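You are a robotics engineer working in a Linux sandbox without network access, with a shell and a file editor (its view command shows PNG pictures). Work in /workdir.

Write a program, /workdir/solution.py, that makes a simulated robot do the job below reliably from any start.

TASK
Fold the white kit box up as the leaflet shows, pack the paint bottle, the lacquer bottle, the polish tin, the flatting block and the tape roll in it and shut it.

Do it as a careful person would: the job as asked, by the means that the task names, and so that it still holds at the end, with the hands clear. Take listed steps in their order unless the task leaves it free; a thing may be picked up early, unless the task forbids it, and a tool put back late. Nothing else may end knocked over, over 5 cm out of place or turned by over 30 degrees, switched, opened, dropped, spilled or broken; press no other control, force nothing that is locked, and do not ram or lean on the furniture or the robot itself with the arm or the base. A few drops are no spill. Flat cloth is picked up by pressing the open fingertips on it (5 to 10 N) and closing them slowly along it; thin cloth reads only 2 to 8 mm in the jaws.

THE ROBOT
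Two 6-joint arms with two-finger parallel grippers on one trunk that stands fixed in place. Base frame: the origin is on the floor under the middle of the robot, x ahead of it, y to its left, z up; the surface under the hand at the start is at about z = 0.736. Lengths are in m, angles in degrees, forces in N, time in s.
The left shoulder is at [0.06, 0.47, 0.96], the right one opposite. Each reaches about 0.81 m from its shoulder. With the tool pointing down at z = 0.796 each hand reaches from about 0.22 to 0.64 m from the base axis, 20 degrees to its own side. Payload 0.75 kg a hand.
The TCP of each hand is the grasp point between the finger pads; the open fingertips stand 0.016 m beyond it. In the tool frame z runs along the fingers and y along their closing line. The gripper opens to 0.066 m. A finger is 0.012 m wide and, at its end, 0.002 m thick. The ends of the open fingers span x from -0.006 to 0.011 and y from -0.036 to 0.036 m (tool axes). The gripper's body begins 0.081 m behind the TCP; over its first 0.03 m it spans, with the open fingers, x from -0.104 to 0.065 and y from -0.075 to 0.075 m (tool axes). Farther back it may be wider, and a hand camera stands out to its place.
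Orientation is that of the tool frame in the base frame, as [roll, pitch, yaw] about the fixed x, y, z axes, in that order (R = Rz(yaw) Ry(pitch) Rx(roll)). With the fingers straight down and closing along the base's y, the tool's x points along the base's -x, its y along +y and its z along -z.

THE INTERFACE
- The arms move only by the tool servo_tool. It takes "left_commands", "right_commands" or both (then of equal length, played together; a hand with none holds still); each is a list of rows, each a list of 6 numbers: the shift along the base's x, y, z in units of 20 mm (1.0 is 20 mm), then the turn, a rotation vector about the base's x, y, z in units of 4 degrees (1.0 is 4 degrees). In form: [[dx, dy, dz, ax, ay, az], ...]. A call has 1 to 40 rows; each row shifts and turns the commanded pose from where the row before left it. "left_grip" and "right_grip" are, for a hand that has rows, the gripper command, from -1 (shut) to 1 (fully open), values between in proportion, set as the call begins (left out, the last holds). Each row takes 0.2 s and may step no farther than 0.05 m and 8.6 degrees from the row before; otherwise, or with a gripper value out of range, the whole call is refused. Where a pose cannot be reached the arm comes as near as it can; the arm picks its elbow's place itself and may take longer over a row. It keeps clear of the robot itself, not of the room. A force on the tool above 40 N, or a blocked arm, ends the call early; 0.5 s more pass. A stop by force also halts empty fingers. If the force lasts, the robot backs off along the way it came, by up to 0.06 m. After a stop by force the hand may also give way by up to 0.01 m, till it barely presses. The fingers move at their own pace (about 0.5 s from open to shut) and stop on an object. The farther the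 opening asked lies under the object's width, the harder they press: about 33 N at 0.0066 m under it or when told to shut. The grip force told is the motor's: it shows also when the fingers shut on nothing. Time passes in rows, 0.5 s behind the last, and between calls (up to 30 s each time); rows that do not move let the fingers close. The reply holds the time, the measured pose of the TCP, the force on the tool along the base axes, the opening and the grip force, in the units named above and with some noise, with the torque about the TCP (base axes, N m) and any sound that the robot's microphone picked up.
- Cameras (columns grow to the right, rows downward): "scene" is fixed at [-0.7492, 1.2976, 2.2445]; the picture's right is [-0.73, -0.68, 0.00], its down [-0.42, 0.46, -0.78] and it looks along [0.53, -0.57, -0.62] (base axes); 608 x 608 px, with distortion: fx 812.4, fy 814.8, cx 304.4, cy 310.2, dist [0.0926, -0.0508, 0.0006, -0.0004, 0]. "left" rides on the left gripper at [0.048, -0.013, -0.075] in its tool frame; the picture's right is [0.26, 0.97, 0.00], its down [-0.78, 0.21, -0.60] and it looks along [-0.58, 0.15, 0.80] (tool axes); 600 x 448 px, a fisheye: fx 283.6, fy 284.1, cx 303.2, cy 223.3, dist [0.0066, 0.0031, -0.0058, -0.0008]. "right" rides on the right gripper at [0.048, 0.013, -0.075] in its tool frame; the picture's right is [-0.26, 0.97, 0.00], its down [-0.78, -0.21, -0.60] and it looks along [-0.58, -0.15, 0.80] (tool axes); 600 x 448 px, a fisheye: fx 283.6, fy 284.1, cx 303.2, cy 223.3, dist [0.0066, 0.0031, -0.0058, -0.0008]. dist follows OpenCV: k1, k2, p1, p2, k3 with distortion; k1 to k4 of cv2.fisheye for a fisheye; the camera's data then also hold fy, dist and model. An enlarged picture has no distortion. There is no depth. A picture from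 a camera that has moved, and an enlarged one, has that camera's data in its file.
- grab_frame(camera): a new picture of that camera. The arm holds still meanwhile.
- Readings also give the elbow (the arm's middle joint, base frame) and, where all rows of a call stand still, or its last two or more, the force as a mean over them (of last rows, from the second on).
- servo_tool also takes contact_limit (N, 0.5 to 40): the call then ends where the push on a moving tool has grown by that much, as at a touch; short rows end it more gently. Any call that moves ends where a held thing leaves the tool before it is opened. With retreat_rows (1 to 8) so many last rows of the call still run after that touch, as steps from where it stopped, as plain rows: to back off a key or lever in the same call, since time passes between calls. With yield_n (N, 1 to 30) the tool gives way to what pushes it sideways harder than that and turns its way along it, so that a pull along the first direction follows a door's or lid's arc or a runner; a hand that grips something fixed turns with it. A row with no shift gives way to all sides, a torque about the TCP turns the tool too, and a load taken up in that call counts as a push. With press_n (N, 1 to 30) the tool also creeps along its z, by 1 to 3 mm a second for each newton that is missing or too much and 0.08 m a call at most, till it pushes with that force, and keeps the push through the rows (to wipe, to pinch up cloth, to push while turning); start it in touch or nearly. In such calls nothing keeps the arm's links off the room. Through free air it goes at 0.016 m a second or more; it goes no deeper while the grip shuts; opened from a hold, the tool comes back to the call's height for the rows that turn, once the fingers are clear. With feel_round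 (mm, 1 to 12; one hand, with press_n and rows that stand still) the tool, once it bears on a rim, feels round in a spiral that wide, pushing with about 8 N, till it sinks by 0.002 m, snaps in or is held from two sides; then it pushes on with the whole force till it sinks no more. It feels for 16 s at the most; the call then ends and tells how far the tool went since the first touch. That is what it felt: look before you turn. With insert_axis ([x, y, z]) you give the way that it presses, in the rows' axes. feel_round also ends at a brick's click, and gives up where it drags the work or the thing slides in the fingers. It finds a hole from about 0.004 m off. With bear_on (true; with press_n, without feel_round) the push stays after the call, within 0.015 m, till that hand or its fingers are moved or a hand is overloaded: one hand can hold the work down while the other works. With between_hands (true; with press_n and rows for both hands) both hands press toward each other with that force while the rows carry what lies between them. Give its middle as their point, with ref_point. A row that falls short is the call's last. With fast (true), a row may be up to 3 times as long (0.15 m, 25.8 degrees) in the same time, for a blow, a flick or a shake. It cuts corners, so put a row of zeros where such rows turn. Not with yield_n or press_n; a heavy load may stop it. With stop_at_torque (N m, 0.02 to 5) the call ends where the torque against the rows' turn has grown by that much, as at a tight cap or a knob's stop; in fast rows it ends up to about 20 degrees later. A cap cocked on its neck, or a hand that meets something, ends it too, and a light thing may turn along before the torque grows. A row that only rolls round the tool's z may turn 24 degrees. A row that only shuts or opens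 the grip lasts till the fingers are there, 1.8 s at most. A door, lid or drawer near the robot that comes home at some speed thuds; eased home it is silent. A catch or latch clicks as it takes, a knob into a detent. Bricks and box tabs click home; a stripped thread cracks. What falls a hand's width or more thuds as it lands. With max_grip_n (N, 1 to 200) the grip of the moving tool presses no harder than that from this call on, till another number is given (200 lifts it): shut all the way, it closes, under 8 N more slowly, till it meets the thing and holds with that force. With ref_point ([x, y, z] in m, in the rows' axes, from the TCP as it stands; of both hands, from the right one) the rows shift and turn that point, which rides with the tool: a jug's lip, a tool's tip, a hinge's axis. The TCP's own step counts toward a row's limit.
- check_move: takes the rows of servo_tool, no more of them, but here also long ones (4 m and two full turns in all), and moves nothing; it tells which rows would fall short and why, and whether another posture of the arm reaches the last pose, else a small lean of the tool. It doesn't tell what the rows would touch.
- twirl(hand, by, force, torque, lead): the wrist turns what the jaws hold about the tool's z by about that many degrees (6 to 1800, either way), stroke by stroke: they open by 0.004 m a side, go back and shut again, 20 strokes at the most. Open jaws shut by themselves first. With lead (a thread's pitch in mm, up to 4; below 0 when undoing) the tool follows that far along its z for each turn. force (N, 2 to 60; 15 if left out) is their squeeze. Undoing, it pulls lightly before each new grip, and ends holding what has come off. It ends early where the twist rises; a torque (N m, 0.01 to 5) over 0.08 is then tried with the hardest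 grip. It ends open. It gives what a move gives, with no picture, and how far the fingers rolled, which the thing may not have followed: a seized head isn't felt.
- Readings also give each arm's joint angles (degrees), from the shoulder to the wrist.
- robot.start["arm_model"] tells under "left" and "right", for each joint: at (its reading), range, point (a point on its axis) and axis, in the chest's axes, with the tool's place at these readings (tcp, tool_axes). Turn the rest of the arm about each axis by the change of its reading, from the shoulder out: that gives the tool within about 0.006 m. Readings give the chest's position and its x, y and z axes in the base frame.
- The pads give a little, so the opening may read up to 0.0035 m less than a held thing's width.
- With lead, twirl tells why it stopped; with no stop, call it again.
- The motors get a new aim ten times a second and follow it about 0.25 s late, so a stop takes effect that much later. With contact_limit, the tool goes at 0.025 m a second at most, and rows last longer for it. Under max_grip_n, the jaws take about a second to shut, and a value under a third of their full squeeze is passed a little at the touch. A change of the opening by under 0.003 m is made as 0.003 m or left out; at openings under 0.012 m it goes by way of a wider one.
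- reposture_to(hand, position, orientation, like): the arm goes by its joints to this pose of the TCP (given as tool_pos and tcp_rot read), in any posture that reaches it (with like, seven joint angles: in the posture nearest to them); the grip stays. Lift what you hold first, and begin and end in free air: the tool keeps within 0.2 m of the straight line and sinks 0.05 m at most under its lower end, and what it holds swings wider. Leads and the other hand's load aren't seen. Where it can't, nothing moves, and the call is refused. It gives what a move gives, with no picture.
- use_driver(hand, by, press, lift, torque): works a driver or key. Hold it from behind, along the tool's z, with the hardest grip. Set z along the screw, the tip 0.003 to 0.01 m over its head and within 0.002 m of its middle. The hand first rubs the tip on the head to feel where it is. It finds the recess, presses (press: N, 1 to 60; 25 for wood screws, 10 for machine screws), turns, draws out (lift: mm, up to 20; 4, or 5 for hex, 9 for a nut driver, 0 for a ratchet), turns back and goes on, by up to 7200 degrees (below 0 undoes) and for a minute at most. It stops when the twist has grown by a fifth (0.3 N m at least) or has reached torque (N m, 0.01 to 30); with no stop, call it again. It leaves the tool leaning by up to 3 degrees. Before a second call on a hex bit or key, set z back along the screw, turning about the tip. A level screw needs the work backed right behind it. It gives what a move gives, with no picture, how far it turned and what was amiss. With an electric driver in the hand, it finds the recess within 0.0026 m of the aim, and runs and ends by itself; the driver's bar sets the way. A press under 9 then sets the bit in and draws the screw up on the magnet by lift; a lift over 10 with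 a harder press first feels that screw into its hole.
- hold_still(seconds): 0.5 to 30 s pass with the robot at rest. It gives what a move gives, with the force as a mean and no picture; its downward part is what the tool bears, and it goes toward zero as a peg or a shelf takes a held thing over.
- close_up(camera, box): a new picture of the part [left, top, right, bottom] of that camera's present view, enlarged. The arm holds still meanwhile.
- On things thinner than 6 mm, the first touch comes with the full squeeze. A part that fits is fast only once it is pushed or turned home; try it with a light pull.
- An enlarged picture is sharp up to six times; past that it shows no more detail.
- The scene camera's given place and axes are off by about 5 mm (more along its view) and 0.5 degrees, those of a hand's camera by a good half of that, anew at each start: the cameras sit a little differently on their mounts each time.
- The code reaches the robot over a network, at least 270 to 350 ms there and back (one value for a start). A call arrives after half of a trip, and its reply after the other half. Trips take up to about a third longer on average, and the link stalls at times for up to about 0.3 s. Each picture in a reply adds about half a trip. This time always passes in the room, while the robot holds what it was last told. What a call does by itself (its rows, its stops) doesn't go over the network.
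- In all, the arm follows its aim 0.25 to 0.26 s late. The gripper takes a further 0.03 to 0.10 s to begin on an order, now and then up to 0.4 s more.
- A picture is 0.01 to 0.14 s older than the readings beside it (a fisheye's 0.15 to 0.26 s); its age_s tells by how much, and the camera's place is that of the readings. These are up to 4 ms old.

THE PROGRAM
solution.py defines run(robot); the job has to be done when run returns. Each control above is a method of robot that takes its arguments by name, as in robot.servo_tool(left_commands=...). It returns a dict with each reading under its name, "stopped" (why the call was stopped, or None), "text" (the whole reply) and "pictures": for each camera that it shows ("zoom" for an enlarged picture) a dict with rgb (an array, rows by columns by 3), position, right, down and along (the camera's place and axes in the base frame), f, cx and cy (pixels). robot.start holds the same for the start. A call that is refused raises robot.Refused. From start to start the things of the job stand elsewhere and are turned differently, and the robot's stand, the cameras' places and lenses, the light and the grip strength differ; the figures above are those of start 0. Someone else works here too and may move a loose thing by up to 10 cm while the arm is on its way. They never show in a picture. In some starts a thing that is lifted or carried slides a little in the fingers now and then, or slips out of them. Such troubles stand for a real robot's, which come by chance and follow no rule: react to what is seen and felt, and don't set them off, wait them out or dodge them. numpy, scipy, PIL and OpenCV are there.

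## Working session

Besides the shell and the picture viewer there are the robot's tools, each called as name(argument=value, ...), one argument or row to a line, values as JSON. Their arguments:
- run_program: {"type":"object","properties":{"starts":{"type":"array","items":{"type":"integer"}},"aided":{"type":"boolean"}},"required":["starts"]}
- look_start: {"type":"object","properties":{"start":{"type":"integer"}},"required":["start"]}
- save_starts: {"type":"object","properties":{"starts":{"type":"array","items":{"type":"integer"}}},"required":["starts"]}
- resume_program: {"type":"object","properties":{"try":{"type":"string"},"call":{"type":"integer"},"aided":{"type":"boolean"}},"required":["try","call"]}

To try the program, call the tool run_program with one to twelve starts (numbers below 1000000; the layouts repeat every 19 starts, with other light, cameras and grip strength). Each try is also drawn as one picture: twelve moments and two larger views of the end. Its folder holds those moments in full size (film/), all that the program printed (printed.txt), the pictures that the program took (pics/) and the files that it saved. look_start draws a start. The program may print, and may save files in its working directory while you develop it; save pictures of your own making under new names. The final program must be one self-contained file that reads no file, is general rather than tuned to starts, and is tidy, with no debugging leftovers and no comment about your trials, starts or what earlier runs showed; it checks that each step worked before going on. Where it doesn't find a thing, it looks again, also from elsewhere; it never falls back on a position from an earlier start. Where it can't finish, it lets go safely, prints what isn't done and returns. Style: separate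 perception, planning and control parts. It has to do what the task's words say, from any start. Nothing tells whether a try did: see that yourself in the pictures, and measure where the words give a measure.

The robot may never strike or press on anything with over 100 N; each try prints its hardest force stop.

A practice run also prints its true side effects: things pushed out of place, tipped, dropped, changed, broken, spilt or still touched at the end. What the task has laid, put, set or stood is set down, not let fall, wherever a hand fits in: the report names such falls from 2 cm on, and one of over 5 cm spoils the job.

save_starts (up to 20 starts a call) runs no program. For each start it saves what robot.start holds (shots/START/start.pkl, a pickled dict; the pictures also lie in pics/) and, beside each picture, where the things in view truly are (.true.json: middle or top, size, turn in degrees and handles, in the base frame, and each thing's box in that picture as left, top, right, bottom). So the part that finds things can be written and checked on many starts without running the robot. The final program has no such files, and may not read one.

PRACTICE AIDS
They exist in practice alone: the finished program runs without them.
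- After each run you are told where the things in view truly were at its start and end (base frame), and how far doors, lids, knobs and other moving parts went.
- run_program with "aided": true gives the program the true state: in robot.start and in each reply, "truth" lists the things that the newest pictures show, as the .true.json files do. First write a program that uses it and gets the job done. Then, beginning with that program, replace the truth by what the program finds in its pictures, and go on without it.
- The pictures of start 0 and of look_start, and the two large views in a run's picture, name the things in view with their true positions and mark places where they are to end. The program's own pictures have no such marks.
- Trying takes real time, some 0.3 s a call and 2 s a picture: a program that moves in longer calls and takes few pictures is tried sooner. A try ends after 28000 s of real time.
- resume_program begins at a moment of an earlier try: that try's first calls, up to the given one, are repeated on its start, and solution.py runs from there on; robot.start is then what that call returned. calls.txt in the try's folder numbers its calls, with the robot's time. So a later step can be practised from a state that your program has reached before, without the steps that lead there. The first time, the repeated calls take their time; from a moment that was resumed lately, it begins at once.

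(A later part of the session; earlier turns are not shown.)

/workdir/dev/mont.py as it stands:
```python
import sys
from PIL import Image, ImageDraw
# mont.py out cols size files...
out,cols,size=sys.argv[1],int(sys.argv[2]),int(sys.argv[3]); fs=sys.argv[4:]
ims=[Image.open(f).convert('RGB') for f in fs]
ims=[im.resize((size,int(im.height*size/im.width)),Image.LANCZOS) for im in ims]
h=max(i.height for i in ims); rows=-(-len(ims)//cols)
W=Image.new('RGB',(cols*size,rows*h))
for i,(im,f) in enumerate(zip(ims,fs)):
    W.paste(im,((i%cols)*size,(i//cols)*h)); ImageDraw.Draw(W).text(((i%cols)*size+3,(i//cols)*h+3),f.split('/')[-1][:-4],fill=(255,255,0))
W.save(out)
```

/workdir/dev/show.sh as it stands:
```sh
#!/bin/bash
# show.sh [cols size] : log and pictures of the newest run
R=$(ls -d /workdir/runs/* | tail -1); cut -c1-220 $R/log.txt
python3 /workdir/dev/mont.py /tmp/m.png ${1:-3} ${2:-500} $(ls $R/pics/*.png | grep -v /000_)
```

```bash
cd /workdir; dev/show.sh 5 380 | grep -v -e over -e park
```

```text
51 ear65 r [ -44 -109 12] e[-2 -1 -2] F[-8 -6 6] w38 | lbe=-0.6 lfe=61.8 ls=86.6 rbe=-1.2 rs=80.4 box [407, -40, 742] 1 0
52 ear110 r [-36 -74 13] e[-1 -1 -1] F[-10 -8 3] w38 | lbe=-0.6 lfe=109.3 ls=81.3 rbe=-1.2 rs=80.4 box [407, -40, 742] 1 0
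53 ear r [-57 -35 7] e[ 1 0 -1] F[-11 -11 4] w38 | lbe=-0.6 lfe=149.2 ls=80.4 rbe=-1.2 rs=80.4 box [407, -40, 742] 1 0
56 free r [ -34 -129 76] e[1 1 1] F[ 8 6 -8] w38 | lbe=-0.6 lfe=89.3 ls=80.4 rbe=-1.2 rs=80.4 box [407, -40, 742] 1 0
59 ear65 r [ 42 -110 13] e[ 1 -3 0] F[14 5 -7] w38 | lbe=-0.6 lfe=89.3 rbe=-1.1 rfe=62.0 rs=83.6 box [407, -40, 742] 1 0
60 ear110 r [ 35 -74 15] e[ 0 -2 -1] F[-11 -8 5] w38 | lbe=-0.6 lfe=89.3 rbe=-1.1 rfe=109.0 rs=79.6 box [407, -40, 742] 1 0
61 ear r [ 58 -35 8] e[ 1 -1 0] F[-11 -11 4] w38 | lbe=-0.6 lfe=89.3 ls=80.4 rbe=-1.1 rfe=150.9 rs=78.3 box [407, -40, 742] 1 0
64 free r [ 35 -130 75] e[0 0 0] F[11 7 -6] w38 | lbe=-0.6 ls=80.4 rbe=-1.1 rfe=90.3 rs=78.3 box [407, -40, 742] 1 0
69 press r [ -1 -68 5] e[-1 0 2] F[ 7 6 26] w0 | lfe=89.2 ls=80.4 rfe=90.2 rs=78.3 box [402, -34, 742] 1 0
72 ear65 l [-43 107 12] e[ 0 1 -3] F[-9 8 4] w38 | lbe=62.1 lfe=89.2 ls=84.2 rfe=90.2 box [402, -34, 742] 1 0
73 ear110 l [-38 75 13] e[-1 2 -1] F[-10 9 4] w38 | lbe=107.3 lfe=89.2 ls=81.3 rfe=90.2 rs=78.3 box [402, -34, 742] 1 0
74 ear l [-56 36 9] e[2 1 1] F[-13 15 4] w38 | lbe=146.2 lfe=89.2 ls=79.5 rfe=90.2 rs=78.3 box [402, -34, 742] 1 0
77 free l [-37 129 77] e[ 0 -1 2] F[ 9 -9 -6] w38 | lbe=87.6 lfe=89.2 ls=79.5 rfe=90.2 rs=78.3 box [402, -34, 742] 1 0
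80 ear65 l [ 45 109 12] e[ 2 3 -1] F[14 -8 -7] w38 | lbe=87.6 lfe=89.2 rbe=58.3 rfe=90.2 box [402, -34, 742] 1 0
81 ear110 l [38 74 16] e[0 1 0] F[-9 10 5] w38 | lbe=87.6 lfe=89.2 rbe=106.1 rfe=90.2 rs=79.6 box [402, -34, 742] 1 0
82 ear l [58 35 7] e[-1 -1 -1] F[-10 13 3] w38 | lfe=89.2 ls=79.5 rbe=148.3 rfe=90.2 rs=77.8 box [402, -34, 742] 1 0
85 free l [ 36 130 74] e[-1 0 -1] F[12 -9 -6] w38 | lfe=89.2 ls=79.5 rbe=88.6 rfe=90.2 rs=77.8 box [402, -34, 742] 1 0
90 press l [-1 64 3] e[-1 0 0] F[ 11 -11 20] w0 | lbe=87.6 ls=79.5 rbe=88.6 rfe=90.2 rs=77.8 box [400, -38, 742] 1 0
94 in r [ -2 -169 2] e[-2 0 1] F[ -7 -14 11] w51 | lbe=87.6 lfe=89.2 ls=79.5 rbe=88.6 rfe=90.2 box [400, -38, 742] 1 0
95 arc r [ 2 -148 49] e[ 2 -1 2] F[-3 -9 -4] w51 | fw=5.1 iw=14.6 lbe=87.6 lfe=89.1 ls=79.5 rbe=88.6 rfe=90.1 wt=31.8 box [401, -36, 742] 1 0
96 off r [ -1 -182 34] e[-1 1 2] F[12 9 -5] w50 | iw=-0.6 lbe=87.6 lfe=89.1 ls=79.5 rbe=88.6 rs=77.8 wt=10.5 box [401, -36, 742] 1 0
98 shut r [ -3 -212 23] e[-3 -1 -1] F[2 2 5] w0 | iw=-0.6 lbe=87.6 ls=79.5 rbe=88.6 rs=77.8 wt=10.5 box [401, -36, 742] 1 0
99 under r [ -1 -194 3] e[-1 -9 -3] F[-12 -14 6] w0 | iw=-1.0 lbe=87.6 ls=79.5 rbe=88.6 rfe=90.1 rs=77.8 wt=9.1 box [401, -36, 742] 1 0
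100 f15 r [ 1 -183 31] e[ 1 -7 -1] F[-6 -9 -7] w0 | fw=0.6 iw=10.7 lbe=87.6 ls=79.5 rbe=88.6 rfe=90.1 rs=77.8 wt=29.3 box [401, -36, 742] 1 0
101 f30 r [ 1 -161 59] e[ 1 -4 -2] F[-3 -5 -8] w0 | fw=14.3 iw=13.6 lbe=87.6 lfe=89.1 ls=79.5 rbe=88.6 rfe=90.1 wt=40.3 box [401, -36, 742] 1 0
102 f45 r [ 3 -132 79] e[ 3 -4 0] F[-2 -3 -2] w0 | fw=33.7 iw=12.8 lbe=87.6 lfe=89.1 ls=79.5 rbe=88.6 rfe=90.1 wt=46.2 box [401, -36, 742] 2 0
103 f60 r [ 2 -98 83] e[ 2 -2 -1] F[-10 -10 3] w0 | fw=59.5 iw=9.6 lbe=87.6 lfe=89.1 ls=79.5 rbe=88.6 rfe=90.1 wt=47.0 box [401, -36, 742] 2 0
104 f75 r [ 2 -66 79] e[2 1 3] F[-10 -9 5] w0 | fw=80.6 iw=9.9 lbe=87.6 lfe=89.1 ls=79.5 rbe=88.6 rfe=90.1 wt=50.4 box [401, -36, 742] 2 0
105 f90 r [ 2 -47 63] e[ 2 -1 6] F[-11 -14 9] w0 | fw=92.2 iw=26.2 lbe=87.6 lfe=103.2 rbe=88.6 rfe=106.2 rs=80.8 wt=51.4 box [401, -36, 742] 2 0
107 open r [ 2 -73 59] e[2 1 3] F[ -9 -11 4] w56 | fw=32.6 iw=31.7 lbe=87.6 lfe=83.0 ls=83.1 rbe=88.6 rfe=81.5 wt=79.5 box [401, -36, 742] 2 0
108 g105 r [ 3 -71 53] e[3 1 7] F[-11 -12 9] w56 | fw=30.9 iw=30.4 lbe=87.6 lfe=85.3 ls=83.4 rbe=88.6 rfe=87.6 wt=88.4 box [401, -36, 742] 2 0
109 g120 r [ 3 -72 40] e[3 1 5] F[4 3 7] w56 | fw=21.0 iw=29.3 lbe=87.6 lfe=95.6 ls=84.2 rbe=88.6 rfe=95.4 wt=106.8 box [401, -36, 742] 2 0
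110 g135 r [ 2 -75 31] e[2 1 4] F[5 4 8] w56 | fw=9.0 iw=29.3 lbe=87.6 lfe=89.8 ls=83.1 rbe=88.6 rfe=90.3 wt=117.5 box [401, -36, 742] 2 0
112 w44 r [ 3 -69 22] e[ 3 -2 2] F[-12 -14 6] w44 | fw=20.9 iw=28.2 lbe=87.6 lfe=122.2 rbe=88.6 rfe=121.1 rs=77.8 wt=133.3 box [401, -36, 742] 2 0
113 w32 r [ 2 -71 22] e[2 2 2] F[13 13 -4] w32 | fw=18.8 iw=26.7 lbe=87.6 lfe=117.5 rbe=88.6 rfe=116.6 rs=76.2 wt=134.1 box [401, -36, 742] 2 0
114 w22 r [ 1 -75 23] e[1 3 3] F[12 13 -3] w22 | fw=17.0 iw=26.0 lbe=87.6 lfe=113.4 ls=76.4 rbe=88.6 rfe=112.7 wt=134.2 box [401, -36, 742] 2 0
115 w14 r [ 0 -80 23] e[0 2 3] F[12 13 -3] w14 | fw=17.2 iw=25.5 lbe=87.6 lfe=113.2 ls=76.1 rbe=88.6 rfe=112.6 wt=134.1 box [401, -36, 742] 2 0
116 w0 r [ 1 -83 23] e[1 1 3] F[ 7 8 -4] w0 | fw=22.1 iw=25.0 lbe=87.6 lfe=120.9 ls=75.6 rbe=88.6 rfe=120.1 wt=134.2 box [401, -36, 742] 2 0
118 open r [ 1 -82 23] e[1 1 3] F[ 7 7 -4] w36 | fw=11.5 iw=23.8 lbe=87.6 lfe=99.4 ls=75.5 rbe=88.6 rfe=99.1 wt=132.8 box [401, -36, 742] 2 0
119 up r [ 1 -84 88] e[ 1 0 -2] F[-1 -2 -7] w36 | fw=30.4 iw=14.5 lbe=87.6 lfe=89.3 ls=75.5 rbe=88.6 rfe=90.3 wt=79.9 box [401, -36, 742] 2 0
```

View /tmp/m.png

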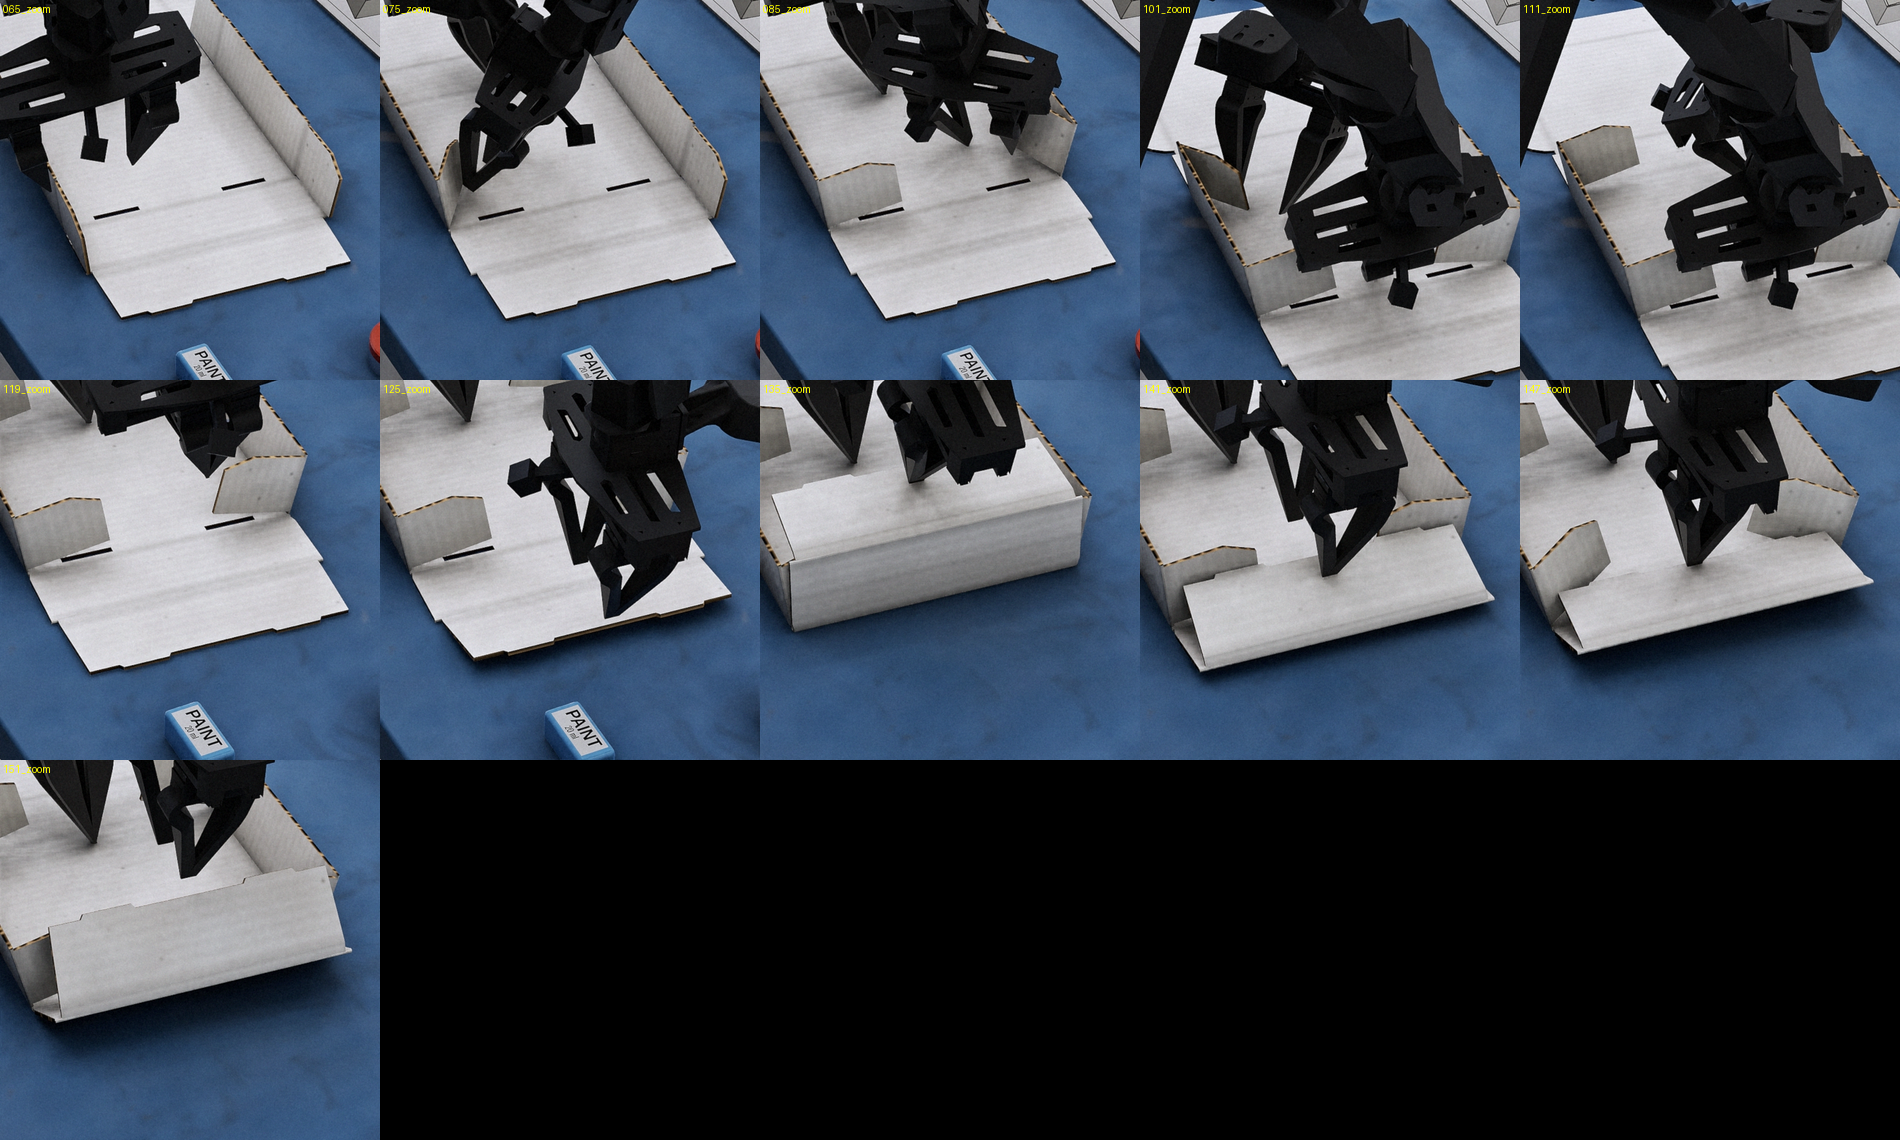

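```bash
cd /workdir && ls -la . src exp dev runs
```

```text
.:
total 72
drwxr-xr-x 10 agent agent  4096 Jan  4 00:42 .
drwxr-xr-x 22 root  root   4096 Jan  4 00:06 ..
drwxr-xr-x  2 agent agent  4096 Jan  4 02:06 __pycache__
drwxr-xr-x  3 agent agent  4096 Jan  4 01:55 dev
drwxr-xr-x  2 agent agent  4096 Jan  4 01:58 exp
drwxr-xr-x  2 agent agent  4096 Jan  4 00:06 pics
drwxr-xr-x 36 agent agent  4096 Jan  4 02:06 runs
drwxr-xr-x 21 agent agent  4096 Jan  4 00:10 shots
-rw-r--r--  1 agent agent 24436 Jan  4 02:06 solution.py
drwxr-xr-x  2 agent agent  4096 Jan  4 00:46 src
drwxr-xr-x  3 agent agent  4096 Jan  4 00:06 start0

dev:
total 104
drwxr-xr-x  3 agent agent  4096 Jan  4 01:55 .
drwxr-xr-x 10 agent agent  4096 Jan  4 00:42 ..
drwxr-xr-x  2 agent agent  4096 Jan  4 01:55 __pycache__
-rwxr-xr-x  1 agent agent   337 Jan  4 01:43 build.sh
-rw-r--r--  1 agent agent  3162 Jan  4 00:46 calfit.py
-rw-r--r--  1 agent agent  1103 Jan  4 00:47 calmodel.py
-rw-r--r--  1 agent agent 17088 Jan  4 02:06 core.py
-rw-r--r--  1 agent agent  3262 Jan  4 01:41 dry.py
-rw-r--r--  1 agent agent  1247 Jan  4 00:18 geom.py
-rw-r--r--  1 agent agent  1180 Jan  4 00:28 id.py
-rw-r--r--  1 agent agent  1745 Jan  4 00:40 id2.py
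-rw-r--r--  1 agent agent   879 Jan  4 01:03 id3.py
-rw-r--r--  1 agent agent  1723 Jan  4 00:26 kin.py
-rw-r--r--  1 agent agent  1192 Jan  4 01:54 lay.py
-rw-r--r--  1 agent agent  4134 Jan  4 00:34 lib0.py
-rw-r--r--  1 agent agent   566 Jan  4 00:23 mont.py
-rw-r--r--  1 agent agent   567 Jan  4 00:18 rect.py
-rwxr-xr-x  1 agent agent   226 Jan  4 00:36 show.sh
-rw-r--r--  1 agent agent  3799 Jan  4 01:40 solid.py
-rw-r--r--  1 agent agent  2079 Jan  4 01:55 spy.py
-rw-r--r--  1 agent agent   982 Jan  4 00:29 top.py

exp:
total 72
drwxr-xr-x  2 agent agent 4096 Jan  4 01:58 .
drwxr-xr-x 10 agent agent 4096 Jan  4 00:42 ..
-rw-r--r--  1 agent agent 1104 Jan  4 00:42 cal.py
-rw-r--r--  1 agent agent 2035 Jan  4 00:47 e1.py
-rw-r--r--  1 agent agent 2062 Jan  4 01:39 e10.py
-rw-r--r--  1 agent agent  971 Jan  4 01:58 e11.py
-rw-r--r--  1 agent agent 1025 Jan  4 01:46 e12.py
-rw-r--r--  1 agent agent  353 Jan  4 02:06 e13.py
-rw-r--r--  1 agent agent 2593 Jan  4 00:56 e2.py
-rw-r--r--  1 agent agent 2407 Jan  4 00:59 e3.py
-rw-r--r--  1 agent agent 2449 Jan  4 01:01 e4.py
-rw-r--r--  1 agent agent 2700 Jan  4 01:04 e5.py
-rw-r--r--  1 agent agent 2579 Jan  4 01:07 e6.py
-rw-r--r--  1 agent agent 3477 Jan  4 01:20 e7.py
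-rw-r--r--  1 agent agent 1958 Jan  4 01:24 e8.py
-rw-r--r--  1 agent agent 1958 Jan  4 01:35 e9.py
-rw-r--r--  1 agent agent 3011 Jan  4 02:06 head6.py
-rw-r--r--  1 agent agent 3917 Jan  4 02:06 lib.py

runs:
total 144
drwxr-xr-x 36 agent agent 4096 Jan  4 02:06 .
drwxr-xr-x 10 agent agent 4096 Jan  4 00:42 ..
drwxr-xr-x  4 agent agent 4096 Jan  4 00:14 002_start4
drwxr-xr-x  4 agent agent 4096 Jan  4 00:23 003_start4
drwxr-xr-x  4 agent agent 4096 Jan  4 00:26 004_start6
drwxr-xr-x  4 agent agent 4096 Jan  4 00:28 005_start15
drwxr-xr-x  4 agent agent 4096 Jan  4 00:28 005_start6
drwxr-xr-x  4 agent agent 4096 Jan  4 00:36 006_start4
drwxr-xr-x  4 agent agent 4096 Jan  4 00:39 007_start4
drwxr-xr-x  4 agent agent 4096 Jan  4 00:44 008_start12
drwxr-xr-x  4 agent agent 4096 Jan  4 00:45 008_start6
drwxr-xr-x  4 agent agent 4096 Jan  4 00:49 009_start6
drwxr-xr-x  4 agent agent 4096 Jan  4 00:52 010_start6
drwxr-xr-x  4 agent agent 4096 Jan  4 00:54 011_start6
drwxr-xr-x  4 agent agent 4096 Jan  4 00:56 012_start6
drwxr-xr-x  4 agent agent 4096 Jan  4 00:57 013_start6
drwxr-xr-x  4 agent agent 4096 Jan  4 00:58 014_start6
drwxr-xr-x  4 agent agent 4096 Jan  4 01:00 015_start6
drwxr-xr-x  4 agent agent 4096 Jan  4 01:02 016_start6
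drwxr-xr-x  4 agent agent 4096 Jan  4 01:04 017_start6
drwxr-xr-x  4 agent agent 4096 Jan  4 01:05 018_start6
drwxr-xr-x  4 agent agent 4096 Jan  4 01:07 019_start6
drwxr-xr-x  4 agent agent 4096 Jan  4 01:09 020_start6
drwxr-xr-x  4 agent agent 4096 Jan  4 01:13 021_start6
drwxr-xr-x  4 agent agent 4096 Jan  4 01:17 022_start6
drwxr-xr-x  4 agent agent 4096 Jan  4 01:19 023_start6
drwxr-xr-x  4 agent agent 4096 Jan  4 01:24 024_start6
drwxr-xr-x  4 agent agent 4096 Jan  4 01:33 025_start6
drwxr-xr-x  4 agent agent 4096 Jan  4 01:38 026_start6
drwxr-xr-x  4 agent agent 4096 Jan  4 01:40 027_start6
drwxr-xr-x  4 agent agent 4096 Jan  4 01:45 028_start6
drwxr-xr-x  4 agent agent 4096 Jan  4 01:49 029_start6
drwxr-xr-x  4 agent agent 4096 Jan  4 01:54 030_start6
drwxr-xr-x  4 agent agent 4096 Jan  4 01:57 031_start6
drwxr-xr-x  4 agent agent 4096 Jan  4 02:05 032_start6
drwxr-xr-x  4 agent agent 4096 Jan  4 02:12 033_start6

src:
total 32
drwxr-xr-x  2 agent agent 4096 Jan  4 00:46 .
drwxr-xr-x 10 agent agent 4096 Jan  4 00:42 ..
-rw-r--r--  1 agent agent 4318 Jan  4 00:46 a_base.py
-rw-r--r--  1 agent agent 3875 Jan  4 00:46 b1_box.py
-rw-r--r--  1 agent agent 2522 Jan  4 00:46 b2_see.py
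-rw-r--r--  1 agent agent 6373 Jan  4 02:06 c_control.py
```

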